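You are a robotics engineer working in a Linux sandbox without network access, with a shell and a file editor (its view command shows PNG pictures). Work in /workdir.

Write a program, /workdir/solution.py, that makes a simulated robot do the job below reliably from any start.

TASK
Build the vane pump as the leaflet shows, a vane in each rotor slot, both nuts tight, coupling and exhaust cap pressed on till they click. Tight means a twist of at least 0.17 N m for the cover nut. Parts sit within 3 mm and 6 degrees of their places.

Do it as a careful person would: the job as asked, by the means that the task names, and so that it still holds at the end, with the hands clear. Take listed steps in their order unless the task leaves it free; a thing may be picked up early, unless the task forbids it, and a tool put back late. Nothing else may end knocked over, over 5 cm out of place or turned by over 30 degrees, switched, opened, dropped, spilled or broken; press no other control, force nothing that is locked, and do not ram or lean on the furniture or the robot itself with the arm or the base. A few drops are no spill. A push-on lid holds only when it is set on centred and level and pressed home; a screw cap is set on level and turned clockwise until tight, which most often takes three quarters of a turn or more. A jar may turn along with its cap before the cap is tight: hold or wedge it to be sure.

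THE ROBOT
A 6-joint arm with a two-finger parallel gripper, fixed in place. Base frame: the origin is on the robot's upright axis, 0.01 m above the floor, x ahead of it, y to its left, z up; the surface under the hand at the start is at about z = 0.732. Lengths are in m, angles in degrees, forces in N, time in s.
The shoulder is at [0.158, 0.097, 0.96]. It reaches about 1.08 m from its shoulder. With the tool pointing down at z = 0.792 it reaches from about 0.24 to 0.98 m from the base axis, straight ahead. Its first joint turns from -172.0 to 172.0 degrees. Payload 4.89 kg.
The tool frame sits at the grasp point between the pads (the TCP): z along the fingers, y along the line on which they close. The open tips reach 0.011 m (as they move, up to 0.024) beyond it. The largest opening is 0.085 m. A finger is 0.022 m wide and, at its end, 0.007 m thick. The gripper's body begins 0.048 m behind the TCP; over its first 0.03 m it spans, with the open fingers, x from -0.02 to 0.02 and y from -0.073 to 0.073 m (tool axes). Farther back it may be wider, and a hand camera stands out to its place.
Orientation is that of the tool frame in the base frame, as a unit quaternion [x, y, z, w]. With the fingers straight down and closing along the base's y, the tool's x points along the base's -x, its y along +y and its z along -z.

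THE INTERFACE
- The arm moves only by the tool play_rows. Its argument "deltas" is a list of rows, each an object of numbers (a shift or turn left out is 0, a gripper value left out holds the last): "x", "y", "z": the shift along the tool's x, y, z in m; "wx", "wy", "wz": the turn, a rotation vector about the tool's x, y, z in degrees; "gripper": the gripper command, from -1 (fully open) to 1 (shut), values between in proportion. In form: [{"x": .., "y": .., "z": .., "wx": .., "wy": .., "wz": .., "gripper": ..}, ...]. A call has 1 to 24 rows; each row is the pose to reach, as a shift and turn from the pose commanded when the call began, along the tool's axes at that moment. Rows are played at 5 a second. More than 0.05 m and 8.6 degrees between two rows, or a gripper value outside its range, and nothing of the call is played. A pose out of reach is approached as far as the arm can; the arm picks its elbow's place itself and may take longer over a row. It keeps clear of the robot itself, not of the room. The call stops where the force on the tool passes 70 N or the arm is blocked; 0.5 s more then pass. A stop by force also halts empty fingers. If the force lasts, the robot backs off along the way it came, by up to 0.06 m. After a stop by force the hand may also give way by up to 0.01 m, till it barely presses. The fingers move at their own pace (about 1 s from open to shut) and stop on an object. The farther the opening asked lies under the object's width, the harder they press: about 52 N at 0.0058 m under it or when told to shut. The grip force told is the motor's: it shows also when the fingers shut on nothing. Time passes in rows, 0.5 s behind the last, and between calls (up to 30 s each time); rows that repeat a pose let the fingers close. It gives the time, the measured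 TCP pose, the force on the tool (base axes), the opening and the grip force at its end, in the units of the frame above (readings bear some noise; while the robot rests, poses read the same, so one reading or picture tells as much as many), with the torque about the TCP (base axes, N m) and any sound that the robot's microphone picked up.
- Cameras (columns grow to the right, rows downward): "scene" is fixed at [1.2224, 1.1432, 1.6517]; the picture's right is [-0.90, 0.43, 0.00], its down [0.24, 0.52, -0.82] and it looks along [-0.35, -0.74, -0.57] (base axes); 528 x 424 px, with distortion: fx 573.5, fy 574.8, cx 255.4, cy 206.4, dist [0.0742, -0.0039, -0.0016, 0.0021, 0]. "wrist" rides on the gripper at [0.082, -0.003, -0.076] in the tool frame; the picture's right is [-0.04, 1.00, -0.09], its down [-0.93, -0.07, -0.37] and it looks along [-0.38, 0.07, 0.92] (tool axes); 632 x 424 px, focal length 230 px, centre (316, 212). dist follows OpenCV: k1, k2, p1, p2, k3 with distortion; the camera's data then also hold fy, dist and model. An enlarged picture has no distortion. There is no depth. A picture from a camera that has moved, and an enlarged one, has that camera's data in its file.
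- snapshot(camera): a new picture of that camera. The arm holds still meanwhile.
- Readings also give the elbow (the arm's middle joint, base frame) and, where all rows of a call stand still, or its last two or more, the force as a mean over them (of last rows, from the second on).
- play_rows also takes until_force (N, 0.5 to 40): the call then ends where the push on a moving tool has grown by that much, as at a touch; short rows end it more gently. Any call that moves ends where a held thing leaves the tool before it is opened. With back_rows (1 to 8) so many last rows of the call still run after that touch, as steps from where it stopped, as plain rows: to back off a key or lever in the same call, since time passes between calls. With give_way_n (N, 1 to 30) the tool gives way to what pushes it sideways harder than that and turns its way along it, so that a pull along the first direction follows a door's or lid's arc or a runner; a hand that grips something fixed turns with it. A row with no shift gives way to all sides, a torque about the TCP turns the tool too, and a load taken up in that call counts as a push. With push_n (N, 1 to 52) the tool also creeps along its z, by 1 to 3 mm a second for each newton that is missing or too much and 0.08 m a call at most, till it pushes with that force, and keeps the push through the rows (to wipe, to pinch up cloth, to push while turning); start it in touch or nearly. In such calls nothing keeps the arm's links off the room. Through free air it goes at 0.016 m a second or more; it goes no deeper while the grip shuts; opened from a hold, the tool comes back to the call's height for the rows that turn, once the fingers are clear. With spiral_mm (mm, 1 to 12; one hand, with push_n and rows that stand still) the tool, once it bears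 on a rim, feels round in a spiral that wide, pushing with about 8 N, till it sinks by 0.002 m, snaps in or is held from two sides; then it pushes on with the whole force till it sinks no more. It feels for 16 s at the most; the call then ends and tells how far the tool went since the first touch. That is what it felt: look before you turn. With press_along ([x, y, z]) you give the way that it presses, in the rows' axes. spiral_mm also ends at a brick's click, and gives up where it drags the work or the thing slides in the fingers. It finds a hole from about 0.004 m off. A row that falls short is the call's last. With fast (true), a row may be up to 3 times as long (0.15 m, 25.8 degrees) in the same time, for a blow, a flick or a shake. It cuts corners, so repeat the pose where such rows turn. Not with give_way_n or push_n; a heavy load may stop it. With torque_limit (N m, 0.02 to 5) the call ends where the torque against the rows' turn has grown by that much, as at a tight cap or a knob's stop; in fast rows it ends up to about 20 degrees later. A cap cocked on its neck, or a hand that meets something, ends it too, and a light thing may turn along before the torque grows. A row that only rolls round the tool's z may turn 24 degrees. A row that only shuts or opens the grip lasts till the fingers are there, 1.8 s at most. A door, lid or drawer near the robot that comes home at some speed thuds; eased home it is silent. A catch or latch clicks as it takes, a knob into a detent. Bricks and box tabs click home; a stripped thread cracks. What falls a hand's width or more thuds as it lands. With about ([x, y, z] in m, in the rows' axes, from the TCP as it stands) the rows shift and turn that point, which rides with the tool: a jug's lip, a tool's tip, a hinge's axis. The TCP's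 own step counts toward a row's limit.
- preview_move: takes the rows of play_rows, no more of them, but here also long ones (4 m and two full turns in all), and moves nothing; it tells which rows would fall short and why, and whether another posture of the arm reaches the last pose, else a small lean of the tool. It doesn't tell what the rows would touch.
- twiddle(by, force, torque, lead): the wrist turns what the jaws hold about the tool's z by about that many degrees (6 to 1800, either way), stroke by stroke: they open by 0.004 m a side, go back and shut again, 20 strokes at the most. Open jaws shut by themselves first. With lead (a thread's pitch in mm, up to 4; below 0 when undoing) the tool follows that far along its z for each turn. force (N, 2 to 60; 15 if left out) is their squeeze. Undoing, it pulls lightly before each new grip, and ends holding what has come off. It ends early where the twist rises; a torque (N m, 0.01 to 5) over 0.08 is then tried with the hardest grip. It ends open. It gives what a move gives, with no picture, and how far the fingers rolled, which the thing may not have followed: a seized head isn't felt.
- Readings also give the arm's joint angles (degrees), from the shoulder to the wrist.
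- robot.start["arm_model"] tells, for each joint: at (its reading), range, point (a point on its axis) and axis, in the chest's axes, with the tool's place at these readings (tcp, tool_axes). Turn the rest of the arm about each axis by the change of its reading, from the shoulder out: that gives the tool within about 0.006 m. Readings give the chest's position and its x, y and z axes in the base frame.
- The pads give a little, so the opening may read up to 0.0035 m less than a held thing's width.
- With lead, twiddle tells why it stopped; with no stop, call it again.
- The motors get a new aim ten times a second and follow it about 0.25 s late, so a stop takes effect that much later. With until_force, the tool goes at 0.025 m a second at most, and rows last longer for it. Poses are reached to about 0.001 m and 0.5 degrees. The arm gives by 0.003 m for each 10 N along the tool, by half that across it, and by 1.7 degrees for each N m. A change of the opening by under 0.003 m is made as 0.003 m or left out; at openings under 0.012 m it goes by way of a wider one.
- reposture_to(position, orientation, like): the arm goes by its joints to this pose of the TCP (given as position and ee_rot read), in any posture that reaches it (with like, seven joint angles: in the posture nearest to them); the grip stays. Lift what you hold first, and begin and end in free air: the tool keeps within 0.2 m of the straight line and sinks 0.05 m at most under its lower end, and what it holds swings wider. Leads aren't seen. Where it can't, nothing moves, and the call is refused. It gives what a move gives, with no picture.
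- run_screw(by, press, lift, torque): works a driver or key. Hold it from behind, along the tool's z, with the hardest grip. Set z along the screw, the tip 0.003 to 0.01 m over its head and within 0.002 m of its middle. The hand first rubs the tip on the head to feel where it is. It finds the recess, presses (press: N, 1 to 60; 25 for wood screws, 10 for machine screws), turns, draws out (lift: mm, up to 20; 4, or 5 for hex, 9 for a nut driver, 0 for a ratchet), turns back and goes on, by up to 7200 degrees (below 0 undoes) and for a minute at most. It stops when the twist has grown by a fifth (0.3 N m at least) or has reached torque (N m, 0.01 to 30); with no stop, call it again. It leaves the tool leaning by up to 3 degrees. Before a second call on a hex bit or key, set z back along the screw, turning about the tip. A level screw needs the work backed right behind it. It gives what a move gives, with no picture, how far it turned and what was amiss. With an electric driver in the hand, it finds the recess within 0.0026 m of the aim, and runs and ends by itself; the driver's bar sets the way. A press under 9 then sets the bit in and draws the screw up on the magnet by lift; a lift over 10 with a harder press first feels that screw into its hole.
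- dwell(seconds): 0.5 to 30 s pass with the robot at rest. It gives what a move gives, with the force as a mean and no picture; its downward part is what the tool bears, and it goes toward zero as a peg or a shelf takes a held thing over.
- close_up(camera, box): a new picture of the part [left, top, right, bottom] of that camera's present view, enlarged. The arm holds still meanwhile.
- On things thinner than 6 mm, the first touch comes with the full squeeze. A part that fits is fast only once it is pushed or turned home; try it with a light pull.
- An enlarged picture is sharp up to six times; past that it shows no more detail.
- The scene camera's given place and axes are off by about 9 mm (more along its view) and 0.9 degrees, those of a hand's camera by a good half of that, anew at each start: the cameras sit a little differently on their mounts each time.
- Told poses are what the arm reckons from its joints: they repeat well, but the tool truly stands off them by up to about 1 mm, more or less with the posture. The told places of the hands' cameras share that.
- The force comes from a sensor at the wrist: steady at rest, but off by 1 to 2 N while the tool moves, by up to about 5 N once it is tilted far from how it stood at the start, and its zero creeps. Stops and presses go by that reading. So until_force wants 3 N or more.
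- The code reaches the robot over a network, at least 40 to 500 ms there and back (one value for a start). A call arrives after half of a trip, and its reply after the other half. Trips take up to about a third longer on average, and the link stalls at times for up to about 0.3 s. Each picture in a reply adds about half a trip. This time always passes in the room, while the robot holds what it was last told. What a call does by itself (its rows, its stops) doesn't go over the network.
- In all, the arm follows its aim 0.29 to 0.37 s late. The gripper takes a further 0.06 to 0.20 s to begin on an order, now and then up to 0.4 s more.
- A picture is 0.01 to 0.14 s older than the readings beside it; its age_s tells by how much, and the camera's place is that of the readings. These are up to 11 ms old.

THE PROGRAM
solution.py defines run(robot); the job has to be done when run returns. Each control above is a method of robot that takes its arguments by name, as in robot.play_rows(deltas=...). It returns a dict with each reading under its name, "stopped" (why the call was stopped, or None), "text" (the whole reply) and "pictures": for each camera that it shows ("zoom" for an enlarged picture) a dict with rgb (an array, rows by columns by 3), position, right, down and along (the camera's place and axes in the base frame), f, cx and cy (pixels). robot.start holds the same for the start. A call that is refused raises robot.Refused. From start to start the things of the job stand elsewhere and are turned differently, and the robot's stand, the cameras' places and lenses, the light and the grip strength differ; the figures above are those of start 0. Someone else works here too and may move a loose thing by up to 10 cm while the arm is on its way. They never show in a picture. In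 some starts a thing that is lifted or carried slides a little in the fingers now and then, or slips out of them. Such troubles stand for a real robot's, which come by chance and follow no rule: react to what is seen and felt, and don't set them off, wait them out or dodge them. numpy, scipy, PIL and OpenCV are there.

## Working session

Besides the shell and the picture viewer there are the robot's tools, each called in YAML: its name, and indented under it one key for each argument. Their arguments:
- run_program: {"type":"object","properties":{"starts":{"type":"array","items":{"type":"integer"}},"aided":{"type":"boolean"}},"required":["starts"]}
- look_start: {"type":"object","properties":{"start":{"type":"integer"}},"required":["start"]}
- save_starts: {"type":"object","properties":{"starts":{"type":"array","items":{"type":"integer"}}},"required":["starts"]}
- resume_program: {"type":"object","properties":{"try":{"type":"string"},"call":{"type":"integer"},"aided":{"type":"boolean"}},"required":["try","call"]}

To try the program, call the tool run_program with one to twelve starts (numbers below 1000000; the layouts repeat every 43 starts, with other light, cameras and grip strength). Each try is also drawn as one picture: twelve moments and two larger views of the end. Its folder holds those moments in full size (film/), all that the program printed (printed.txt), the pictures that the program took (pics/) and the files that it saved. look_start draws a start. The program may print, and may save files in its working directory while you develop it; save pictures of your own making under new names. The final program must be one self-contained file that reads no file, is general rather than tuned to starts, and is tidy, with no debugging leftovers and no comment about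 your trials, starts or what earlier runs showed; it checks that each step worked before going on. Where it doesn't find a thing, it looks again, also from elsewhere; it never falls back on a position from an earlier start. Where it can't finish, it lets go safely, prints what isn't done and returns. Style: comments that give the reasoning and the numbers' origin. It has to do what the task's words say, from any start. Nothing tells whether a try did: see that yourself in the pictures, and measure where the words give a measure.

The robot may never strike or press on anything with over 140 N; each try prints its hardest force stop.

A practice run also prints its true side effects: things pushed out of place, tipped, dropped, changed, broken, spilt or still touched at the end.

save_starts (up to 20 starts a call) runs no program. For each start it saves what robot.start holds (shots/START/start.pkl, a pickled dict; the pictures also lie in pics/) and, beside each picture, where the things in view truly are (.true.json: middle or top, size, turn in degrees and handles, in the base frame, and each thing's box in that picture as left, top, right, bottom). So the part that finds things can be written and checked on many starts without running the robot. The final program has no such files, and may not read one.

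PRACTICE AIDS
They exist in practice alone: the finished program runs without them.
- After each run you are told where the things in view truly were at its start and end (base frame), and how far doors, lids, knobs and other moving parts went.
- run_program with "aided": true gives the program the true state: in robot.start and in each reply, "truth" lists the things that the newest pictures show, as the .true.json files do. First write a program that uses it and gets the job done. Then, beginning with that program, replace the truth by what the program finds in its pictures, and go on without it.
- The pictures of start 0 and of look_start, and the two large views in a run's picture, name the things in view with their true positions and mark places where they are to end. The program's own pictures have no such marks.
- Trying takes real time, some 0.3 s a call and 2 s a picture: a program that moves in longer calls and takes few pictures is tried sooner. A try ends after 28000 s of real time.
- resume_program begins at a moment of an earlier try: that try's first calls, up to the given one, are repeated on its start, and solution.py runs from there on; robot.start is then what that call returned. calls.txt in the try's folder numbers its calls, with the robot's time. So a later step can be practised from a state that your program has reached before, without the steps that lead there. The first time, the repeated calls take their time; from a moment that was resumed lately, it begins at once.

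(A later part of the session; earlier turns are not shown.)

```bash
cd /workdir && cat dev/a_base.py dev/b_shapes.py dev/d_arm.py
```

```text
"""Builds the vane pump of the leaflet.

The leaflet's steps: rotor on the square shaft, stator over the studs, four
vanes, cover, two nuts, coupling, then exhaust cap and inlet strainer.

Every place is measured with the hand camera, by fitting the edges of solid
models to enlarged pictures. The camera's mount is first calibrated on the
pump's base, which also gives the table's height and the size of this kit.
Lengths are in m and angles in degrees, unless a comment or MM says otherwise.
Poses are 4 x 4 matrices in the robot's base frame.
"""
import contextlib
import functools
import itertools
from collections import namedtuple

import cv2
import numpy as np
from scipy.ndimage import center_of_mass
from scipy.optimize import least_squares
from scipy.spatial import ConvexHull
from scipy.spatial.transform import Rotation

MM = 0.001
UP = np.array([0.0, 0.0, 1.0])
inv, norm = np.linalg.inv, np.linalg.norm


class Trouble(Exception):
    """A step did not work; the text says what was seen or felt."""


class Lost(Trouble):
    """A trouble that calls for a fresh look round a place: a part was moved, knocked over, dropped or not reached."""

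    def __init__(self, text, place):
        super().__init__(text)
        self.place = place


# ---------------------------------------------------------------- geometry

def unit(v):
    return v / np.maximum(norm(v, axis=-1, keepdims=True), 1e-12)


def wrap(angle, period=360):
    return (angle + period / 2) % period - period / 2


def bearing(v):
    return np.degrees(np.arctan2(v[1], v[0]))


def toward(angle):
    return np.array([np.cos(np.radians(angle)), np.sin(np.radians(angle)), 0.0])


def angle_between(a, b):
    return np.degrees(np.arctan2(norm(np.cross(a, b)), np.dot(a, b)))


def turn(vector):
    return Rotation.from_rotvec(vector, degrees=True).as_matrix()


def turn_vector(R):
    return Rotation.from_matrix(R).as_rotvec(degrees=True)


def swing(a, b):
    """The shortest turn that takes direction a to direction b, as a vector."""
    return unit(np.cross(a, b)) * angle_between(a, b)


def pose(p=(0, 0, 0), R=np.eye(3)):
    T = np.eye(4)
    T[:3, :3], T[:3, 3] = R, p
    return T


def level(p, yaw=0.0):
    return pose(p, turn(UP * yaw))


def yaw_of(T):
    return bearing(T[:3, 0])


def shifted(T, by):
    return pose(T[:3, 3] + by, T[:3, :3])


def turned(T, vector, about):
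    R = turn(vector)
    return pose(about + R @ (T[:3, 3] - about), R @ T[:3, :3])


def apply(T, points):
    return np.asarray(points, float) @ T[:3, :3].T + T[:3, 3]


# ------------------------------------------------------------------ models

class Solid:
    """A convex body, by its corners and its bounding planes."""

    def __init__(self, corners, planes=None):
        self.corners = np.asarray(corners, float)
        if planes is None:
            planes = np.unique(ConvexHull(self.corners).equations.round(6), axis=0)
        self.planes = planes
        self.middle, self.top = self.corners.mean(0), self.corners[:, 2].max()
        self.radius = norm(self.corners - self.middle, axis=1).max()

    def at(self, T):
        return Solid(apply(T, self.corners), self.planes @ inv(T))

    def gap(self, points):
        """A lower bound of each point's distance; negative inside."""
        return (points @ self.planes[:, :3].T + self.planes[:, 3]).max(1)

    def hides(self, eye, points):
        """Which sight lines cross the body. It is shrunk by 0.15 mm so that its own surface shows."""
        start = self.planes[:, :3] @ eye + self.planes[:, 3] + 0.15 * MM
        rate = (points - eye) @ self.planes[:, :3].T + 1e-15
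        t = -start / rate
        return np.where(rate < 0, t, 0).max(1) < np.where(rate > 0, t, 1).min(1)


def ring(radius, z, x=0.0, y=0.0, sides=32, start=0.0):
    a = np.radians(start + np.arange(sides) * 360 / sides)
    return np.c_[x + radius * np.cos(a), y + radius * np.sin(a), np.full(sides, z)]


def rectangle(half_x, half_y, z, x=0.0, y=0.0):
    return np.array([[x + i * half_x, y + j * half_y, z] for i, j in ((-1, -1), (1, -1), (1, 1), (-1, 1))])


def drum(radius, foot, top, x=0.0, y=0.0, chamfer=0.0):
    levels = [(radius, foot + chamfer), (radius, top - chamfer)]
    if chamfer:
        levels += [(radius - chamfer, foot), (radius - chamfer, top)]
    return np.vstack([ring(r, z, x, y) for r, z in levels])


def block(half_x, half_y, foot, top, x=0.0, y=0.0):
    return np.vstack([rectangle(half_x, half_y, z, x, y) for z in (foot, top)])


def flange(z):
    """The outline that stator and cover share."""
    points = np.vstack([ring(27.9, z, sides=48), ring(10.6, z, x=STUD_X), ring(10.6, z, x=-STUD_X)])
    return points[ConvexHull(points[:, :2]).vertices]


def rotor_face(z):
    """The rotor's end face: four arcs with a slot between each two."""
    slot = [[18.2, -2.25, z], [7.5, -2.25, z], [7.5, 2.25, z], [18.2, 2.25, z]]
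    quarter = np.vstack([slot, ring(18.35, z)[1:8]])
    return np.vstack([quarter @ turn(UP * a).T for a in (0, 90, 180, 270)])


def along_loop(loop, spacing):
    """Evenly spaced points on a closed line (12 at least), and its direction at each."""
    steps = np.roll(loop, -1, 0) - loop
    ends = np.r_[0, np.cumsum(norm(steps, axis=1))]
    count = max(12, int(ends[-1] / spacing))
    at = (np.arange(count) + 0.5) * ends[-1] / count
    k = np.searchsorted(ends, at) - 1
    directions = unit(steps)[k]
    return loop[k] + directions * (at - ends[k])[:, None], directions


class Shape:
    """A thing's model, given in mm: convex solids, sharp lines on them, and spots of known colour."""

    def __init__(self, scale, solids, lines, spots=(), spacing=1.5, silhouette=True):
        k = scale * MM
        self.solids = [Solid(corners * k) for corners in solids]
        self.spacing, self.silhouette = spacing * k, silhouette
        self.lines = [along_loop(loop * k, self.spacing) for loop in lines]
        self.spots = [(colour, points * k) for colour, points in spots]
        self.corners = np.vstack([solid.corners for solid in self.solids])
        self.outline = np.vstack([self.corners] + [points for points, _ in self.lines])
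        self.height = self.corners[:, 2].max()
        self.radius = norm(self.corners[:, :2], axis=1).max()
        self.middle = UP * self.height / 2

    def at(self, T):
        return [solid.at(T) for solid in self.solids]

    def resting(self, R, xy, floor):
        """The pose with axes R in which it lies on a floor, its middle over xy."""
        x, y = np.asarray(xy[:2]) - (R @ self.middle)[:2]
        return pose([x, y, floor - (self.corners @ R[2]).min()], R)

    def edges(self, view, T, blockers=()):
        """Points on the edges that the view should show, and the edges' directions."""
        solids = self.at(T)
        lines = [(apply(T, points), directions @ T[:3, :3].T) for points, directions in self.lines]
        for solid in solids if self.silhouette else ():
            hull = cv2.convexHull(view.project(solid.corners).astype(np.float32), returnPoints=False)
            lines.append(along_loop(solid.corners[hull[:, 0]], self.spacing))
        points, directions = map(np.vstack, zip(*lines))
        seen = view.sees(points, solids + list(blockers))
        return points[seen], directions[seen]


# The kit's dimensions in mm at scale 1, triangulated from close-ups. All its
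# parts share one scale. The pump's frame: origin on the table under the middle
# of the blue plate, y from the label side to the two ports, z up.
DECK = 40.3                     # the machined top that rotor and stator stand on
STUD_X, STUD_Y, STUD_TOP = 39.6, -23.1, 83.6
SHAFT_Y, SHAFT_TOP = -19.8, 97.1
SQUARE_YAW = 45.0               # the shaft's flats against the plate's sides
PORT_X, PORT_Y = 33.0, 38.5     # exhaust nipple at +x, inlet at -x
NIPPLE_TOP, INLET_TOP = 63.6, 62.8
PLATE_X, PLATE_Y = 80.0, 72.0
BOLTS = rectangle(71.5, 62.7, 11.0)
VANE_RADIUS = 13.45             # a vane's middle, when its edge is flush with the rotor
HOLDER_FLOOR = 7.7              # the vanes stand this high, in or beside their pockets


def pump_shape(scale):
    solids = [block(PLATE_X, PLATE_Y, 0, 7), block(56, 58.3, 7, 37), block(53.9, 56.1, 37, DECK),
              drum(2.75, DECK, STUD_TOP, STUD_X, STUD_Y, 0.8), drum(2.75, DECK, STUD_TOP, -STUD_X, STUD_Y, 0.8),
              drum(5.6, DECK, 67, 0, SHAFT_Y), drum(3.85, DECK, SHAFT_TOP, 0, SHAFT_Y, 1.45),
              drum(11, DECK, 51.5, PORT_X, PORT_Y), drum(5.5, DECK, NIPPLE_TOP, PORT_X, PORT_Y, 1.1),
              drum(10.5, DECK, 60, -PORT_X, PORT_Y), drum(14.3, 60, INLET_TOP, -PORT_X, PORT_Y)]
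    lines = [ring(5.1, z, x, y, sides=6, start=30) for x, y, z in BOLTS]
    lines += [rectangle(53.9, 56.1, DECK), ring(2.4, SHAFT_TOP, 0, SHAFT_Y),
              ring(1.95, STUD_TOP, STUD_X, STUD_Y), ring(1.95, STUD_TOP, -STUD_X, STUD_Y),
              ring(4.4, NIPPLE_TOP, PORT_X, PORT_Y),
              ring(14.15, INLET_TOP, -PORT_X, PORT_Y), ring(7.8, INLET_TOP, -PORT_X, PORT_Y)]
    return Shape(scale, solids, lines, spacing=3.0, silhouette=False)


def part_shapes(scale):
    """The loose things, each upright on z = 0 as it goes on the pump."""
    boss = SHAFT_Y - STUD_Y     # the rotor runs off-centre, so the cover fits one way round only
    pockets = (-52, -17.3, 17.3, 52)

    def stud_holes(z):
        return [ring(3.2, z, x) for x in (STUD_X, -STUD_X)]

    def dots(*rings):
        return np.vstack([ring(*r, sides=8, start=22.5) for r in rings])

    return {
        "rotor": Shape(scale, [drum(19.2, 0, 27.2, chamfer=0.85)],
                       [line for z in (0, 27.2) for line in (rotor_face(z), rectangle(4.5, 4.5, z))],
                       [("grey", dots((14, 27.2), (10, 27.2), (14, 0), (10, 0), (19.2, 14))), ("dark", dots((2, 27.2), (2, 0)))]),
        "stator": Shape(scale, [np.vstack([flange(0), flange(27.5)])],
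                        [line for z in (0, 27.5) for line in [flange(z), ring(23.1, z, sides=48)] + stud_holes(z)],
                        [("grey", dots(*[r for z in (0, 27.5) for r in ((25.5, z), (7, z, STUD_X), (7, z, -STUD_X))]))],
                        spacing=3.0),
        "cover": Shape(scale, [np.vstack([flange(0), flange(7.7)]), drum(12.4, 7.7, 16.5, 0, boss)],
                       stud_holes(0) + stud_holes(7.7) + [ring(4.4, z, 0, boss) for z in (0, 16.5)]
                       + [flange(7.7), ring(12.4, 16.5, 0, boss)],
                       [("blue", dots(*[r for z in (0, 7.7) for r in ((22, z), (7, z, STUD_X), (7, z, -STUD_X))]))],
                       spacing=2.5),
        "vane": Shape(scale, [block(5.75, 1.95, 0, 27)], [rectangle(5.75, 1.95, z) for z in (0, 27)],
                      [("brown", np.vstack([block(3, 0.5, 0, 27), block(3, 1.95, 7, 20), block(5.75, 0.5, 12, 22)]))],
                      spacing=1.0),
        "nut": Shape(scale, [drum(12.1, 7.7, 19.3, chamfer=0.9), drum(7, 0, 7.7)],
                     [ring(11.1, 19.3), ring(3.1, 19.3), ring(3.1, 0)],
                     [("brass", dots((7.5, 19.3), (9.5, 7.7), (12.1, 13))), ("dark", dots((1, 19.3), (1, 0)))]),
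        "coupling": Shape(scale, [drum(12.9, 0, 23.1, chamfer=0.4)], [ring(8.7, 23.1), ring(13, 20.3)],
                          [("brown", dots((3, 23.1), (9, 0), (13, 9))), ("dark", dots((11, 23.1), (13, 21)))]),
        "cap": Shape(scale, [np.vstack([ring(9.7, 0), ring(10.1, 0.5), drum(10.5, 17.6, 19.4), ring(9.5, 20.3)])], [],
                     [("red", dots((3, 20.3), (7.5, 20.3), (8, 0), (10.5, 10))), ("dark", dots((2, 0)))]),
        "strainer": Shape(scale, [drum(11.3, 13.2, 22, chamfer=0.3), drum(7.1, 0, 13.2)],
                          [ring(6.5, 22), ring(11, 22)],
                          [("green", dots((9, 22), (9, 13.2), (11.5, 17.5))), ("dark", dots((3, 22), (7.1, 6)))]),
        "holder": Shape(scale, [block(69.2, 19.2, 0, HOLDER_FLOOR)] + [block(6, 10, 7, 16.3, x) for x in pockets],
                        [rectangle(69.2, 19.2, HOLDER_FLOOR)] + [rectangle(2.5, 6.3, 16.3, x) for x in pockets],
                        [("grey", np.vstack([rectangle(x, y, HOLDER_FLOOR) for x, y in ((20, 16), (66, 16), (66, 5))])),
                         ("table", rectangle(72.5, 10, HOLDER_FLOOR))],
                        spacing=4.0, silhouette=False),
    }


# --------------------------------------------------------------------- arm

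SHOULDER = np.array([0.06, 0.0, 0.96])      # where the first two axes meet; link lengths from arm_model
UPPER_ARM, FOREARM, LINK_RADIUS = 0.425, 0.392, 0.044
LONGEST_STRETCH = UPPER_ARM + FOREARM - 0.005
FULL_OPENING = 0.085


def tool_axes(heading, lean=(0, 0, 0)):
    """Fingers down with the camera's side toward the heading, then leaned by a turn vector."""
    return turn(lean) @ turn(UP * heading) @ np.diag([1.0, -1.0, -1.0])


def heading_and_lean(T):
    lean = swing(-UP, T[:3, 2])
    return bearing(turn(-lean) @ T[:3, 0]), lean


class Posture:
    """The arm's elbow-up inverse kinematics for a tool pose."""

    def __init__(self, T):
        wrist = T[:3, 3] - 0.242 * T[:3, 2] - SHOULDER
        self.pan = bearing(wrist) - np.degrees(np.arcsin(min(1.0, 0.1333 / norm(wrist[:2]))))
        left = toward(self.pan + 90)
        outward = unit(np.cross(T[:3, 2], left))
        end = wrist - 0.0997 * outward - 0.1333 * left
        self.roll = bearing([-outward @ T[:3, 0], outward @ T[:3, 1]])
        self.stretch = norm(end)
        along = (self.stretch ** 2 + UPPER_ARM ** 2 - FOREARM ** 2) / (2 * self.stretch)
        elbow = unit(end) * along + np.cross(unit(end), left) * np.sqrt(max(UPPER_ARM ** 2 - along ** 2, 0))
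        corner = end + 0.1333 * left
        # The links' middle lines; their housings stand out a little past each joint.
        self.links = SHOULDER + np.vstack([wrist - 0.025 * T[:3, 2], np.linspace(wrist, corner - 0.025 * outward, 6),
                                           np.linspace(corner, end - 0.025 * left, 7), np.linspace(end, elbow, 16)])
        # Limits told by preview_move: the folded wrist meets the robot's body at a stretch of 0.15 to 0.17, and so does
        # an elbow thrown back while the arm is turned far to one side. The last joint stops at 175 degrees.
        farthest_back = np.interp(self.pan, (-108, -98, 25, 35, 70, 88), (0, 0.2, 0.2, 0.11, 0.09, 0))
        self.too_near = self.stretch < 0.18 or -elbow @ toward(self.pan) > farthest_back
        self.too_far = self.stretch > LONGEST_STRETCH
        self.possible = not (self.too_near or self.too_far) and abs(self.roll) < 171


def within_reach(T):
    """The pose, moved toward the robot or away from it as far as it takes."""
    outward = 0.005 * toward(bearing(T[:3, 3] - SHOULDER))
    for _ in range(100):
        posture = Posture(T)
        if not (posture.too_near or posture.too_far):
            break
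        T = shifted(T, -outward if posture.too_far else outward)
    return T


def tip_reach(opening):
    """How far the fingertips lie beyond the TCP: they swing on 57 mm links, from 11 to 24 mm."""
    return np.sqrt(0.057 ** 2 - (opening / 2 - 0.006) ** 2) - 0.0327


class Hand:
    """The gripper at one opening in mm, as boxes in the tool frame, measured in pictures of it."""

    def __init__(self, opening):
        tip = tip_reach(opening * MM) / MM
        # Corners, spacing of the test points, and the gap that they like to keep, in mm.
        boxes = [(block(half, thick / 2, tip - upper, tip - lower, 0, side * (opening + thick) / 2), spacing, gap)
                 for half, thick, lower, upper, spacing, gap in
                 ((11, 6.7, 0, 38, 2.5, 2.5), (7.5, 12.5, 5.5, 38, 2.5, 2.5), (14, 30, 38, 70, 5, 6))
                 for side in (-1, 1)]
        boxes += [(block(19, 74, -90, -48), 12, 15), (block(36, 36, -290, -90), 18, 20),     # knuckles, body
                  (block(13, 20, -118, -80, -45), 10, 15), (block(35, 14, -115, -78, 66), 10, 15)]   # plug, camera
        skins = [self.skin(corners, spacing) for corners, spacing, _ in boxes]
        self.points = np.vstack(skins) * MM
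        self.gaps = np.repeat([gap for *_, gap in boxes], [len(skin) for skin in skins]) * MM
        self.solids = [Solid(corners * MM) for corners, *_ in boxes[:7]]    # those that the camera sees

    @staticmethod
    def skin(corners, spacing):
        low, high = corners.min(0), corners.max(0)
        ticks = [np.linspace(a, b, int(np.ceil((b - a) / spacing)) + 1) for a, b in zip(low, high)]
        grid = np.stack(np.meshgrid(*ticks), -1).reshape(-1, 3)
        return grid[((grid == low) | (grid == high)).any(1)]

    @staticmethod
    @functools.lru_cache(maxsize=None)
    def in_half_mm(count):
        return Hand(count / 2)

    @staticmethod
    def at(opening):
        return Hand.in_half_mm(round(2 * opening / MM))


class Arm:
    """The robot's controls and latest readings, and the part in its fingers."""

    def __init__(self, robot):
        self.robot, self.sounds = robot, []
        self.note(robot.start)
        self.lens = View.of(robot.start["pictures"]["wrist"])
        self.mount, self.mount_error = inv(self.pose) @ self.lens.told, np.eye(4)
        self.palette = None
        self.held = None        # a Thing, with its pose in the tool frame

    def note(self, reply):
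        self.aim = self.pose = pose(reply["position"], Rotation.from_quat(reply["ee_rot"]).as_matrix())
        self.opening, self.push, self.twist = reply["grip_width"], reply["contact_force"][2], reply["moment"][2]
        self.sounds += [line for line in reply["text"].splitlines() if line.startswith("heard")]
        return reply

    def play(self, poses, opening=None, **options):
        """Plays tool poses as rows. Returns whether a stop that was asked for ended the call."""
        rows = []
        for T in poses:
            step = inv(self.aim) @ T
            rows.append(dict(zip(("x", "y", "z", "wx", "wy", "wz"),
                                 np.r_[step[:3, 3], turn_vector(step[:3, :3])].round(6).tolist())))
            if opening is not None:
                rows[-1]["gripper"] = float(np.clip(1 - 2 * opening / FULL_OPENING, -1, 1))
        reply = self.note(self.robot.play_rows(deltas=rows, **options))
        stopped = reply["stopped"] or ""
        if self.held and ("left the tool" in stopped or self.opening < 2 * MM):
            held, self.held = self.held, None
            raise Lost(f"the {held.kind} slipped out of the fingers", apply(self.pose, held.middle))
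        if stopped and not ("as was asked" in stopped or "left the tool" in stopped or "push_n" in options):
            raise Trouble(stopped)
        # Rows count from the commanded pose. The arm scatters round that by 0.3 mm, so a
        # small miss corrects the estimate of it by a third only.
        miss = self.pose[:3, 3] - poses[-1][:3, 3]
        if not stopped and norm(miss) < 1.5 * MM:
            skew = turn_vector(self.pose[:3, :3] @ poses[-1][:3, :3].T)
            self.aim = pose(poses[-1][:3, 3] + miss / 3, turn(skew / 3) @ poses[-1][:3, :3])
        if "out of reach" in reply["text"] and norm(miss) > 3 * MM:
            raise Lost("the arm fell short of a pose", self.pose[:3, 3])
        return bool(stopped)

    @staticmethod
    def line(start, goal, step):
        """Poses along a straight line, turning the way round that the last joint's range allows."""
        (heading, lean), (last_heading, last_lean) = heading_and_lean(start), heading_and_lean(goal)
        a, b = Posture(start), Posture(goal)
        by_joints = (b.pan - a.pan) - (b.roll - a.roll)
        spin = by_joints + wrap(last_heading - heading - by_joints)
        way = goal[:3, 3] - start[:3, 3]
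        rows = int(max(norm(way) / step, (abs(spin) + norm(last_lean - lean)) / 8)) + 1
        return [pose(start[:3, 3] + way * t, tool_axes(heading + spin * t, lean + (last_lean - lean) * t))
                for t in [*np.arange(1, rows) / rows, 1 - 0.3 / rows, 1, 1]]    # eased out

    def move(self, goal, opening=None, step=0.035, **options):
        while True:
            poses = self.line(self.aim, goal, step)
            touched = self.play(poses[:24], opening, **options)
            if touched or len(poses) <= 24:
                return touched

    def feel(self, goal, force):
        """Goes slowly toward a pose. Returns whether it met that force on the way."""
        return self.move(goal, step=4 * MM, until_force=force)

    def settle(self, goal):
        """Comes down on a pose in short steps, which takes the sideways miss to about 0.3 mm."""
        for above in (3, 2, 1, 0):
            self.move(shifted(goal, UP * above * MM), step=0.01)
            if norm((self.pose - goal)[:2, 3]) < 0.3 * MM:
                break

    def grip(self, opening):
        self.play([self.aim], opening)

    def camera(self, T):
        return View(T @ self.mount @ self.mount_error, self.lens.f, self.lens.centre, self.lens.size, self.fingers(T))

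    def view(self, picture):
        return View.of(picture, self.mount_error, self.fingers(self.pose), self.palette)

    def snapshot(self):
        return self.view(self.robot.snapshot(camera="wrist")["pictures"]["wrist"])

    def close_up(self, points):
        """The largest enlargement, up to the sharp six times, that shows these points."""
        size = self.lens.size
        uv = np.clip(self.camera(self.pose).project(points), 0, size)
        half = np.clip((np.ptp(uv, axis=0) / size).max(), 1 / 6, 1) * size / 2
        middle = np.clip((uv.min(0) + uv.max(0)) / 2, half, size - half)
        box = np.round(np.r_[middle - half, middle + half]).astype(int).tolist()
        return self.view(self.robot.close_up(camera="wrist", box=box)["pictures"]["zoom"])

    def fingers(self, T):
        return [solid.at(T) for solid in Hand.at(self.opening).solids]
```

```bash
cd /workdir && cat dev/e_bench.py dev/x_dbg.py
```

```text
# ------------------------------------------------------------------- bench

# What the kit holds: how many, the period of a thing's looks about its axis (0: round),
# and the turns from upright in which it may lie after a fall.
UPRIGHT, SIDE, UPSIDE_DOWN = (0, 0, 0), (90, 0, 0), (180, 0, 0)
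Kind = namedtuple("Kind", "count period falls")
KINDS = {"cover": Kind(1, 360, [UPSIDE_DOWN]), "stator": Kind(1, 180, []), "holder": Kind(1, 180, []),
         "rotor": Kind(1, 90, [SIDE]), "strainer": Kind(1, 0, [SIDE, (72, 0, 0), UPSIDE_DOWN]),
         "nut": Kind(2, 0, [SIDE, UPSIDE_DOWN]), "coupling": Kind(1, 0, [SIDE, UPSIDE_DOWN]),
         "cap": Kind(1, 0, [SIDE, UPSIDE_DOWN]), "vane": Kind(4, 180, [SIDE, (0, 90, 0)])}
LIKELY, SURE = 0.3, 0.55    # fit quality: true finds mostly score 0.6 to 0.95, false ones under 0.3
BROAD = 0.04            # only pump body, stator, cover and the holder's plate have a larger radius
EASY_REACH = (0.45, 0.86)       # the hand points straight down from 0.3 to 0.92 off the shoulder's axis
TABLE_ALLOWANCE = 1.8 * MM      # the table's height is known to 0.3 mm, so fingertips may come this much closer to it
OVERVIEW = 0.44         # a camera this high keeps the hand above the leaflet stands


class Thing:
    def __init__(self, kind, shape, T, quality=1.0):
        self.kind, self.shape, self.quality = kind, shape, quality
        self.put(T)

    def put(self, T):
        self.pose, self.solids, self.middle = T, self.shape.at(T), apply(T, self.shape.middle)
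        self.foot = apply(T, self.shape.corners)[:, 2].min()

    def covers(self, point):
        return any(solid.gap(point[None])[0] < 2 * MM for solid in self.solids)


def around(point, radius):
    """Points on a ball, to frame a picture with."""
    return point + np.vstack([np.roll(ring(radius, 0, sides=12), k, 1) for k in range(3)])


def blank(image, view, solids):
    for solid in solids:
        hull = cv2.convexHull(np.clip(view.project(solid.corners), -9999, 9999).round().astype(np.int32))
        cv2.fillConvexPoly(image, hull, 0)
        cv2.polylines(image, [hull], True, 0, 3)


def table_top(like_table):
    """A mask of the table with all that is on it: the convex hull of the large patches of its colour."""
    patches = cv2.morphologyEx(np.uint8(cv2.blur(like_table, (3, 3)) > 0.5), cv2.MORPH_OPEN, np.ones((7, 7)))
    outlines = [outline for outline in cv2.findContours(patches, cv2.RETR_EXTERNAL, cv2.CHAIN_APPROX_SIMPLE)[0]
                if cv2.contourArea(outline) > 0.03 * patches.size]
    if not outlines:
        return np.ones_like(patches)
    return cv2.fillConvexPoly(np.zeros_like(patches), cv2.convexHull(np.vstack(outlines)), 1)


class Bench:
    """What stands on the table, as far as it has been seen, and the arm's ways among it."""

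    def __init__(self, arm):
        self.arm = arm
        self.loose, self.fitted, self.leaflets = [], [], []
        self.base = self.shapes = self.scale = self.table = self.front = self.spots = None

    def solids(self, but=None):
        return self.leaflets + [solid for thing in [self.base] + self.fitted + self.loose if thing is not but
                                for solid in thing.solids]

    def blockers(self, point, but=None):
        """All that may hide a thing at this point.

        The stator's model lacks the bore, so it is sunk a little to show the top of a thing inside it.
        """
        return [solid.at(pose(-UP * 1.2 * MM)) if solid.radius > BROAD and solid.gap(point[None]) < 0 else solid
                for solid in self.solids(but)]

    def supports(self, kind):
        """The broad solids with a flat top that a thing of this kind can lie on."""
        return [solid for thing in [self.base] + self.fitted + self.of_kind("holder") if kind != "holder"
                for solid in thing.solids if solid.radius > BROAD]

    def floor_at(self, point, kind):
        return max([solid.top for solid in self.supports(kind)
                    if solid.gap(np.array([[*point[:2], solid.top - MM]])) < 0], default=self.table)

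    def floors_near(self, point, kind):
        """The heights that a thing may lie at, given that edges are known to some millimetres only."""
        return sorted({self.floor_at(p, kind) for p in point + ring(6 * MM, 0, sides=6)})

    def of_kind(self, kind):
        return [thing for thing in self.loose if thing.kind == kind]

    def missing(self, kind):
        return KINDS[kind].count - sum(thing.kind == kind for thing in self.loose + self.fitted)

    # ---- moving

    def room(self, T, opening, but=None, margin=0.0, load=None):
        """The tightest gap round hand, arm and load, as a share of what each likes to keep (1 at most)."""
        posture, hand = Posture(T), Hand.at(opening)
        if not posture.possible:
            return -1.0
        extra = np.zeros((0, 3)) if load is None else apply(load.pose, load.shape.outline)
        points = np.vstack([apply(T, np.vstack([hand.points, extra])), posture.links])
        radii = np.r_[np.zeros(len(points) - len(posture.links)), np.full(len(posture.links), LINK_RADIUS)]
        liked = np.maximum(np.r_[hand.gaps, np.zeros(len(extra)), np.full(len(posture.links), 0.03)], margin)
        least = min(1.0, ((points[:, 2] - radii - self.table + TABLE_ALLOWANCE) / liked).min())
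        for solid in self.solids(but):
            near = np.flatnonzero(points[:, 2] - radii - liked < solid.top)
            near = near[norm(points[near] - solid.middle, axis=1) < solid.radius + radii[near] + liked[near]]
            if len(near):
                least = min(least, ((solid.gap(points[near]) - radii[near]) / liked[near]).min())
            if least < 0:
                break
        return least

    def travel(self, goal, opening=None):
        """Goes up, across and down, as high as it takes to pass everything by 12 mm."""
        arm = self.arm
        widths = [arm.opening] if opening is None else [arm.opening, opening]
        for height in self.table + np.arange(0.06, 0.43, 0.03):
            a, b = (within_reach(shifted(T, UP * max(0.0, height - T[2, 3]))) for T in (arm.aim, goal))
            if all(self.room(T, width, margin=0.012, load=arm.held) >= 1
                   for T in [a] + arm.line(a, b, 0.015)[-2::-1] for width in widths):
                if norm((a - arm.aim)[:3, 3]) > MM:
                    arm.move(a)
                arm.move(b, opening)
                if norm((b - goal)[:3, 3]) > MM:
                    arm.move(goal)
                return
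        raise Lost("there is no clear way for the arm", goal[:3, 3])

    def look_down(self, point, radius, height, heading=None):
        """Brings the camera as nearly over a point as the arm's reach and the room allow."""
        arm, choices = self.arm, []
        rim = point + np.vstack([ring(radius, 0, sides=12), ring(radius / 3, 0, sides=6)])
        for spin, lean, back in itertools.product(range(-150, 181, 30), (0, 20, 40), (0.1, 0.2, 0.3)):
            side = (self.front if heading is None else heading) + spin
            R = tool_axes(side, -lean * toward(bearing(point) + 90))
            # The camera is tilted toward the fingers, so it sees more from a little way back.
            T = within_reach(pose(point + height * (UP + back * toward(side)) - R @ arm.mount[:3, 3], R))
            camera = arm.camera(T)
            hidden = 1 - camera.sees(rim).mean()
            choices.append((8 * hidden + angle_between(camera.eye - point, UP) / 20 + abs(spin) / 120 + lean / 40, T))
        for _, T in sorted(choices, key=lambda choice: choice[0]):
            if self.room(T, arm.opening, margin=0.012) >= 1:
                return self.travel(T)
        raise Trouble("the camera can't be brought over the place")

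    # ---- finding

    def spot_pump(self, aim, direction):
        """Looks for the blue plate from high up. Returns its rough pose, or None."""
        arm, height = self.arm, aim[2] + 0.4
        arm.move(within_reach(shifted(arm.aim, UP * (height - arm.aim[2, 3]))), FULL_OPENING)
        arm.move(pose(0.6 * toward(direction) + height * UP, tool_axes(direction + 180, -15 * toward(direction + 90))))
        _, middle, yaw, _ = find_plate(arm.snapshot(), aim, 0.5, 4 * MM, range(0, 180, 6))
        R = tool_axes(bearing(middle) + 180)
        over = within_reach(pose(middle + OVERVIEW * UP - R @ arm.mount[:3, 3], R))
        if not Posture(over).possible:
            return None
        arm.move(over)
        view = arm.close_up(middle + ring(0.13, 0))
        yaws = [yaw + quarter + fine for quarter in (0, 90) for fine in np.arange(-7.5, 8, 1.5)]
        score, middle, yaw, _ = find_plate(view, middle, 0.14, MM, yaws, (0.95, 0.975, 1, 1.025, 1.05))
        if score < 0.2:
            return None
        # The plate looks the same both ways round; the brass nipple tells which.
        nipple, palette = pose(np.array([PORT_X, PORT_Y, 48]) * MM), Palette([view], level(middle, yaw))
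        return max((level(middle, yaw), level(middle, yaw + 180)),
                   key=lambda T: palette(view.plan(T @ nipple, 8 * MM, MM)[0])["brass"].mean())

    def find_pump(self):
        """Finds the pump's base, and calibrates the hand camera on it."""
        arm, scene = self.arm, self.arm.robot.start["pictures"]["scene"]
        # The fixed camera is aimed at the work. The task's rough table height serves as a first guess.
        eye, along = np.array(scene["position"]), np.array(scene["along"])
        aim = eye + along * (0.74 - eye[2]) / along[2]
        for aside in (0, 25, -25, 50, -50):
            rough = self.spot_pump(aim, bearing(aim) + aside)
            if rough is None:
                continue
            views = []
            # Turns, heights and leans all differ, so that each of the mount's six errors shows.
            for spin, height, lean in ((0, 0.16, (0, 0)), (-80, 0.16, (0, 0)), (-80, 0.06, (0, 0)), (0, 0.06, (0, 0)),
                                       (80, 0.06, (0, 0)), (80, 0.16, (0, 0)), (0, 0.09, (-20, 0)),
                                       (0, 0.09, (0, 20)), (0, 0.09, (0, -20)), (0, 0.09, (20, 0))):
                R = tool_axes(yaw_of(rough) - 90 + spin, rough[:3, :2] @ lean)
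                T = within_reach(pose(apply(rough, [0, -0.03, 0.08]) - R[:, 2] * height, R))
                if Posture(T).possible:
                    arm.move(T)
                    views.append(arm.close_up(apply(rough, np.vstack([block(86, 78, 0, 15), [0, -20, 105]]) * MM)))
            error, T, scale, share = calibrate(views, rough, 1.0)
            if share > 0.5:
                arm.mount_error, arm.palette = error, Palette(views, T)
                self.scale, self.shapes = scale, part_shapes(scale)
                self.base, self.table, self.front = Thing("base", pump_shape(scale), T), T[2, 3], yaw_of(T) - 90
                return
        raise Trouble("the pump's base was not found")

    def survey(self):
        """Looks over the whole work area: the leaflet stands, the parts and the free table between them."""
        ticks = np.arange(-0.5, 0.5, 0.02)
        grid = apply(self.base.pose, list(itertools.product(ticks, ticks, [3 * MM])))
        bare = np.zeros(len(grid), bool)
        for side in (-1, 0, 1):
            point = apply(self.base.pose, [0.3 * side - 0.03, -0.05, 0])
            for spin in (0, 60 * side, -60 * side):
                self.look_down(point, 0.2, OVERVIEW, self.front + spin)
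                view = self.arm.snapshot()
                leaflet = find_leaflet(view, self.base.pose, side) if side else None
                if leaflet or not side:
                    break
            self.leaflets += [leaflet] if leaflet else []
            patches = grid[:, None] + np.vstack([ring(0.03, 0, sides=6), ring(0.07, 0, sides=12)])
            bare |= ((view.palette(view.sample(view.project(patches)))["table"] > 0.5) & view.frames(patches)).all(1)
            self.scan(point, 0.2)
        # What lies between bare patches and things that stand on the table is table too.
        known = np.vstack([grid[bare]] + [thing.middle + ring(MM, 0, sides=3) for thing in self.loose + [self.base]])
        sides = ConvexHull(known[:, :2]).equations
        inside = bare | ((grid[:, :2] @ sides[:, :2].T + sides[:, 2]).max(1) < -0.03)
        distance = norm((grid - SHOULDER)[:, :2], axis=1)
        self.spots = grid[inside & (distance > EASY_REACH[0]) & (distance < EASY_REACH[1])]

    def search(self, kind, near=None):
        """Looks for a part: first where it was lost, then over the table, then again from other sides."""
        places = [] if near is None else [(np.r_[near[:2], self.table], 0.15, 0.34, None)]
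        places += [(apply(self.base.pose, [x, y, 0]), 0.2, OVERVIEW, self.front + spin)
                   for y, spin, xs in ((-0.05, 0, (0.3, 0, -0.35)), (0.08, 90, (-0.45, -0.15, 0.1, 0.38)),
                                       (-0.17, -90, (0.38, 0.1, -0.15, -0.45))) for x in xs]
        known = len(self.of_kind(kind))
        for point, radius, height, heading in places:
            self.look_down(point, radius, height, heading)
            self.scan(point, radius)
            if len(self.of_kind(kind)) > known:
                return True
        return False

    def scan(self, point, radius):
        """Brings the list of loose things up to date round a point that the camera is over."""
        view = self.arm.close_up(point + rectangle(radius, radius, 0) @ self.base.pose[:3, :3].T)
        for thing in list(self.loose):
            if (view.sees(around(thing.middle, 0.01), self.leaflets + self.base.solids).all()
                    and colour_match(view, thing.shape, thing.pose, self.solids(thing)) < 0.15):
                self.loose.remove(thing)
        maps = view.palette(view.image)
        on_table = table_top(maps["table"])
        body, nipple = self.base.solids, self.base.solids[7:9]
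        alike = {"blue": body, "grey": body, "brass": nipple, "brown": nipple}
        for kind in KINDS:
            shape, colour = self.shapes[kind], self.shapes[kind].spots[0][0]
            blobs = np.float32(maps[colour] * on_table)
            blank(blobs, view, view.fingers + self.leaflets + alike.get(colour, []))
            # What is well known needs no second look, but a small part may lie on a broad one.
            blank(blobs, view, [solid for thing in self.loose + self.fitted if thing.quality > SURE for solid in thing.solids
                                if thing.kind == kind or colour == "grey" or thing.shape.radius < BROAD])
            size = int(1.8 * shape.radius / view.pixel_size(point)) | 1
            for _ in range(KINDS[kind].count + 4):
                if self.missing(kind) <= 0 and all(thing.quality > SURE for thing in self.of_kind(kind)):
                    break
                # A patch of the part's colour and size stands out from what is round it.
                peaks = cv2.blur(blobs, (size, size)) - cv2.blur(blobs, (2 * size + 1, 2 * size + 1)) * 1.5
                _, highest, _, peak = cv2.minMaxLoc(peaks)
                if highest < 0.06:
                    break
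                patch = cv2.circle(np.zeros_like(blobs), peak, int(0.7 * size) + 1, 1, -1) * blobs
                thing = self.examine(kind, view.eye, view.ray(center_of_mass(patch)[::-1]))
                if not self.admit(thing):
                    blobs -= patch
                if thing and thing.quality > LIKELY:
                    blank(blobs, view, thing.solids)

    @staticmethod
    def turns_of(thing):
        """Its pose in all turns about the vertical that look different, in steps that fit can bridge."""
        span = KINDS[thing.kind].period if abs(thing.pose[2, 2]) > 0.99 else 360
        step = np.degrees(min(0.25, 3.5 * MM / thing.shape.radius))
        return [turned(thing.pose, UP * yaw, thing.middle) for yaw in np.arange(0, max(span, 1), step)]

    def examine(self, kind, eye, ray):
        """Enlarges what lies along a sight line, and fits a part there in each way that it can rest."""
        shape, falls = self.shapes[kind], [UPRIGHT] + KINDS[kind].falls
        half, best = 5 * MM + shape.radius / 2, None
        for floor in {self.table} | {solid.top for solid in self.supports(kind)}:
            point = eye + ray * (floor + shape.height / 2 - eye[2]) / ray[2]
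            if floor not in self.floors_near(point, kind):
                continue
            view = self.arm.close_up(around(point, half + max(shape.radius, shape.height)))
            blockers = [solid for solid in self.solids() if solid.gap(point[None]) > 0]
            for fall in falls:
                starts = self.turns_of(Thing(kind, shape, shape.resting(turn(fall), point, floor)))
                quality, T = locate(view, shape, starts, half, blockers)
                # The less likely readings (fallen, at a doubtful height, mostly hidden) have to fit clearly better.
                quality *= 0.85 ** ((fall != UPRIGHT) + 2 * (self.floor_at(apply(T, shape.middle), kind) != floor))
                quality *= ramp(view.sees(apply(T, shape.outline), blockers).mean(), 0.2, 0.6)
                if best is None or quality > best.quality:
                    best = Thing(kind, shape, T, quality)
        return best

    def admit(self, thing):
        """Lists a find, unless better ones explain the same place or make up the kit's count."""
        if thing is None or thing.quality < LIKELY:
            return False
        rivals = [other for other in self.loose + self.fitted
                  if (other.covers(thing.middle) or thing.covers(other.middle))
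                  and (other.kind == "holder") == (thing.kind == "holder")]
        if self.missing(thing.kind) <= 0 and not any(other.kind == thing.kind for other in rivals):
            rivals.append(min(self.of_kind(thing.kind), key=lambda other: other.quality))
        if any(other.quality >= thing.quality for other in rivals):
            return False
        self.loose = [other for other in self.loose if other not in rivals] + [thing]
        self.loose = [other for other in self.loose       # nothing stands inside the holder
                      if other.foot > min(self.floors_near(other.middle, other.kind)) - 3 * MM]
        return thing in self.loose

    def measure(self, thing, T, opening):
        """Goes to a pose just over a part, and measures it and its neighbours from there and from beside it.

        One view would not do: a vane at the holder's edge looks much the same as one on the table behind it.
        """
        def worth(beside):
            camera = arm.camera(beside)
            sight = camera.eye - thing.middle
            parallax = min(25, angle_between(sight, arm.camera(T).eye - thing.middle))
            return (camera.sees(around(thing.middle, 0.012), self.leaflets + self.base.solids).mean() * parallax
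                    - angle_between(sight, UP) / 5 - 100 * (self.room(beside, opening, margin=0.012) < 1))

        arm, views = self.arm, []
        near = [other for other in self.loose if norm(other.middle - thing.middle) < 0.03 and other.kind != "holder"]
        frame = np.vstack([around(other.middle, 8 * MM + max(other.shape.radius, 0.014)) for other in near])
        round_about = [within_reach(shifted(T, 0.04 * UP + 0.08 * toward(side))) for side in range(0, 360, 45)]
        for viewpoint in (max(round_about, key=worth), T):
            self.travel(viewpoint, opening)
            views.append(arm.close_up(frame))
        for holder in self.of_kind("holder"):      # the fingers have to pass close by its pockets
            seen, share = fit(views, holder.shape, holder.pose, (2, 2, 0, 0, 0, 1), 3 * MM, self.solids(holder))
            if share > 0.5:
                holder.put(seen)
        for other in near:
            blockers, tilt = self.blockers(other.middle, other), 0 if other.pose[2, 2] > 0.99 else 5
            quality, seen = triangulate(views, other.shape, self.turns_of(other), 8 * MM, blockers, tilt)
            # It may have been moved between the views, so the last one has to show it by itself.
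            if min(quality, locate(views[-1], other.shape, [seen], 2 * MM, blockers)[0]) > 0.2:
                other.put(seen)
                # A floor's height is known better than two views can tell it.
                gap = min((floor - other.foot for floor in self.floors_near(other.middle, other.kind)), key=abs)
                if abs(gap) < 2.5 * MM:
                    other.put(fit(views, other.shape, shifted(seen, UP * gap), (2, 2, 0, 0, 0, 3), MM, blockers)[0])
            elif other is thing:
                self.loose.remove(thing)
                raise Lost(f"the {thing.kind} is not where it was seen", thing.middle)




# ---- dev only: logs calls and method results
import pickle,time as _t,traceback
LOG=[];EV=[];TAG=[''];np.set_printoptions(suppress=True,precision=1,linewidth=200)
NAMES={'slotted rotor':'rotor','iron stator':'stator','pump cover':'cover','pump vane':'vane','inlet strainer':'strainer','cover nut':'nut','drive coupling':'coupling','exhaust cap':'cap','vane holder':'holder','leaflet':'leaflet'}
def ev(*a): EV.append(f"{len(LOG)} "+' '.join(f'{x:.2f}' if isinstance(x,float) else str(x) for x in a))
class Spy:
    def __init__(s,robot): s.r=robot;s.start=robot.start;s.Refused=robot.Refused
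    def __getattr__(s,name):
        f=getattr(s.r,name)
        def call(**kw):
            r=f(**kw);q=dict(r);q['pictures']={k:dict(p,rgb=cv2.imencode('.jpg',np.asarray(p['rgb']),[1,95])[1]) for k,p in r['pictures'].items()}
            LOG.append(dict(call=name,kw=kw,reply=q,tag=TAG[-1]))
            x=[l[:200] for l in r['text'].split('\n') if name not in('close_up','snapshot') and 'as was asked' not in l and l.split(':')[0] not in('stops so far','strokes','mean force',"joints allow a turn about the tool's z of",'time','position','ee_rot','contact_force','moment','grip_width','grip_force','joint angles','elbow','chest position','chest axes')]
            if x: ev('   !',TAG[-1],x)
            return r
        return call
JOB=[]
def truth(kind,T,shape):
    c=apply(T,shape.middle);ts=[t for t in LOG[-1]['reply'].get('truth') or [] if NAMES.get(t['name'])==kind]
    if not ts: return ''
    t=min(ts,key=lambda t:norm(t['centre']-c))
    return f"err{(c-t['centre'])/MM} yaw{wrap(yaw_of(T)-t['yaw']-90*(kind=='vane'),KINDS[kind].period or 1e-3):.0f} tilt{angle_between(T[:3,2],UP):.0f}/{t['tilt']}"
def pf(p): return (apply(inv(JOB[0].bench.base.pose),p)/MM).round()
def hook(cls,name,after=None,before=None):
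    f=getattr(cls,name)
    def g(*a,**k):
        TAG.append(name);b=before(*a) if before else None;t=_t.process_time()
        try: r=f(*a,**k)
        except Trouble as e:
            if not hasattr(e,'told'): e.told=1;ev('RAISE',name,e)
            raise
        finally: TAG.pop()
        if after: after(r,b,*a)
        if name=='plan' and _t.process_time()-t>3: ev('slow plan',_t.process_time()-t)
        return r
    setattr(cls,name,g)
hook(Job,'__init__',lambda r,b,s,*a:JOB.append(s))
hook(Bench,'find_pump',lambda r,b,s:ev('pump',s.base.pose[:3,3]/MM,float(yaw_of(s.base.pose)),float(s.scale)))
hook(Bench,'admit',lambda r,b,s,t:t and ev('  admit' if r else '  reject',t.kind,float(t.quality),pf(t.middle),truth(t.kind,t.pose,t.shape) if r else ''))
hook(Bench,'survey',lambda r,b,s:ev('survey missing',{k:s.missing(k) for k in KINDS if s.missing(k)},'leaflets',len(s.leaflets),'spots',len(s.spots),pf(s.spots).min(0)[:2],pf(s.spots).max(0)[:2]))
hook(Bench,'search',lambda r,b,s,k,*a:ev('SEARCH',k,r))
hook(Bench,'scan');hook(Bench,'examine');hook(Bench,'travel');hook(Job,'insert');hook(Job,'tighten',lambda *a:ev('tight'));hook(Job,'press',lambda r,b,s,seat,t:ev('pressed',LOG[-2]['reply']['contact_force'],float((LOG[-2]['reply']['position'][2]-tip_reach(0)-t.pose[2,3]-t.shape.height)/MM),truth(t.kind,t.pose,t.shape)))
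hook(Bench,'measure',lambda r,b,s,t,*a:ev('measure',t.kind,min(TRI[-4:],key=lambda q:norm(q[1][:3,3]-t.pose[:3,3]))[0],(t.middle-b)/MM,truth(t.kind,t.pose,t.shape)),lambda s,t,*a:t.middle)
hook(Job,'pick',lambda r,b,s,k,*a:ev('picked',k,'cost',float(s.grasp.cost),'lean',round(norm(heading_and_lean(s.grasp.pose)[1])),'direct',s.grasp.direct,'w',s.arm.opening/MM,'H',s.arm.held.middle/MM))
hook(Job,'measure_hold',lambda r,b,s:ev('  hold',(s.arm.held.middle-apply(b,s.arm.held.shape.middle))/MM,turn_vector(s.arm.held.pose[:3,:3]@b[:3,:3].T),truth(s.arm.held.kind,s.arm.pose@s.arm.held.pose,s.arm.held.shape)) or LOG[-1].update(H0=b,H=s.arm.held.pose,T=s.arm.pose,w=s.arm.opening,kind=s.arm.held.kind),lambda s:s.arm.held.pose)
hook(Job,'lower',lambda r,b,s,T,lo,en:ev('  lower' if r else '  LOWER FAILED',(s.arm.pose-T)[:3,3]/MM,float(lo),float(en),'sight',b),lambda *a:LASTFIT[0])
hook(Job,'catch_thread',lambda r,b,s,T:ev('  thread' if r else '  THREAD FAILED',(s.arm.pose-T)[:3,3]/MM,'sight',b),lambda *a:LASTFIT[0])
hook(Job,'touch_top',lambda r,b,s,*a:ev('  top',float((s.arm.pose-r)[2,3]/MM)))
hook(Job,'put_down',lambda r,b,s:ev('put_down',pf(r)))
hook(Job,'seen_on',lambda r,b,s,k,T:LAST[0]>0.03 and ev('  seen' if r else '  unseen',k,LAST[0],(LAST[1]-T)[:2,3]/MM,truth(k,LAST[1],s.bench.shapes[k]) if r else ''))
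LAST=[0,0];LASTFIT=[0];_locate=locate;_fit=fit
def locate(*a):
    r=_locate(*a);LAST[:]=float(r[0]),r[1];return r
def fit(v,s,T,*a,**k):
    r=_fit(v,s,T,*a,**k);LASTFIT[0]=f'{r[1]:.2f} {(r[0]-T)[:2,3]/MM}';return r
TRI=[];_tri=triangulate
def triangulate(*a):
    r=_tri(*a);TRI.append((float(r[0]),r[1]));return r
_run=run
def run(robot):
    t=_t.time()
    try: _run(Spy(robot))
    except Exception: print(traceback.format_exc()[-300:]);EV.append('RAISE '+traceback.format_exc())
    j=JOB[0];b=j.bench
    print('real %d cpu %d'%(_t.time()-t,_t.process_time()))
    open('events.txt','w').write('\n'.join(EV)+'\n')
    pickle.dump(dict(log=LOG,pal=j.arm.palette and j.arm.palette.__dict__,E=j.arm.mount_error,mount=j.arm.mount,B=b.base and b.base.pose,s=b.scale,leaflets=[l.corners for l in b.leaflets],loose=[(t.kind,t.pose) for t in b.loose],fitted=[(t.kind,t.pose) for t in b.fitted]),open('log.pkl','wb'))
```

run_program:
  starts: [17,19]
  aided: true

```text
start 17: the program ran to its end; ended at 529 s after 232 calls; force stops 0; side effects: none; picture: runs/036_start17/film.png
truly, at the start (base frame, m): slotted rotor middle [0.83, -0.082, 0.753], turned -8.0 degrees; iron stator middle [0.955, 0.24, 0.753], turned 72.0 degrees; pump cover middle [0.893, 0.123, 0.748], turned -131.0 degrees; pump vane middle [0.614, -0.091, 0.761], turned 66.0 degrees; pump vane middle [0.609, -0.126, 0.761], turned 42.0 degrees; pump vane middle [0.586, -0.15, 0.761], turned 42.0 degrees; pump vane middle [0.564, -0.165, 0.761], turned 51.0 degrees; inlet strainer middle [0.529, -0.2, 0.751], turned -123.0 degrees; cover nut middle [0.564, -0.083, 0.749], turned -139.0 degrees; cover nut middle [0.574, 0.033, 0.749], turned 34.0 degrees; drive coupling middle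 [0.444, -0.108, 0.751], turned 122.0 degrees; exhaust cap middle [0.755, 0.159, 0.75], turned 61.0 degrees; vane holder middle [0.597, -0.125, 0.748], turned -129.0 degrees
truly, at the end (base frame, m): slotted rotor middle [0.761, 0.014, 0.794], turned 90.0 degrees; iron stator middle [0.759, 0.017, 0.794], turned 45.0 degrees; pump cover middle [0.893, 0.123, 0.748], turned -131.0 degrees; pump vane middle [0.747, 0.015, 0.794], turned 90.0 degrees; pump vane middle [0.609, -0.126, 0.761], turned 42.0 degrees; pump vane middle [0.586, -0.15, 0.761], turned 42.0 degrees; pump vane middle [0.761, 0.028, 0.794], turned 0.0 degrees; inlet strainer middle [0.529, -0.2, 0.751], turned -123.0 degrees; cover nut middle [0.564, -0.083, 0.749], turned -139.0 degrees; cover nut middle [0.574, 0.033, 0.749], turned 34.0 degrees; drive coupling middle [0.444, -0.108, 0.751], turned 122.0 degrees; exhaust cap middle [0.755, 0.159, 0.75], turned 61.0 degrees; vane holder middle [0.597, -0.125, 0.748], turned -129.0 degrees
the rotor is not where it was seen; looking again
4.0(3.5) 0.5(0.5) | 5.1(5.5) 5.9(5.5) 5.2(4.5) 3.5(2.5) |
Not fitted: rotor, stator, vane, vane, vane, vane, cover, nut, nut, coupling, cap, strainer.
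real 593 cpu 22

start 19: the program ran to its end; ended at 376 s after 192 calls; force stops 0; side effects: none; picture: runs/036_start19/film.png
truly, at the start (base frame, m): slotted rotor middle [0.751, 0.236, 0.76], turned -122.0 degrees; iron stator middle [0.876, 0.383, 0.76], turned -74.0 degrees; pump cover middle [0.94, 0.253, 0.755], turned -43.0 degrees; pump vane middle [0.617, -0.075, 0.767], turned -124.0 degrees; pump vane middle [0.601, -0.083, 0.767], turned 58.0 degrees; pump vane middle [0.594, -0.107, 0.767], turned 61.0 degrees; pump vane middle [0.551, -0.145, 0.767], turned 48.0 degrees; inlet strainer middle [0.85, 0.001, 0.758], turned 96.0 degrees; cover nut middle [0.8, -0.068, 0.756], turned -8.0 degrees; cover nut middle [0.657, 0.094, 0.756], turned -86.0 degrees; drive coupling middle [0.537, 0.062, 0.758], turned -111.0 degrees; exhaust cap middle [0.786, 0.297, 0.757], turned 132.0 degrees; vane holder middle [0.592, -0.097, 0.755], turned -123.0 degrees
truly, at the end (base frame, m): slotted rotor middle [0.794, 0.127, 0.799], turned -95.0 degrees; iron stator middle [0.792, 0.129, 0.8], turned -140.0 degrees; pump cover middle [0.94, 0.253, 0.755], turned -43.0 degrees; pump vane middle [0.617, -0.075, 0.767], turned -124.0 degrees; pump vane middle [0.601, -0.083, 0.767], turned 58.0 degrees; pump vane middle [0.795, 0.141, 0.799], turned -4.0 degrees; pump vane middle [0.78, 0.128, 0.799], turned 85.0 degrees; inlet strainer middle [0.85, 0.001, 0.758], turned 96.0 degrees; cover nut middle [0.8, -0.068, 0.756], turned -8.0 degrees; cover nut middle [0.657, 0.094, 0.756], turned -86.0 degrees; drive coupling middle [0.537, 0.062, 0.758], turned -111.0 degrees; exhaust cap middle [0.786, 0.297, 0.757], turned 132.0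 degrees
5.9(5.0) 2.5(1.8) 1.4(0.8) 0.8(0.8) | 2.0(2.0) 0.4(1.0) |
Not fitted: rotor, stator, vane, vane, vane, vane, cover, nut, nut, coupling, cap, strainer.
real 402 cpu 22
```

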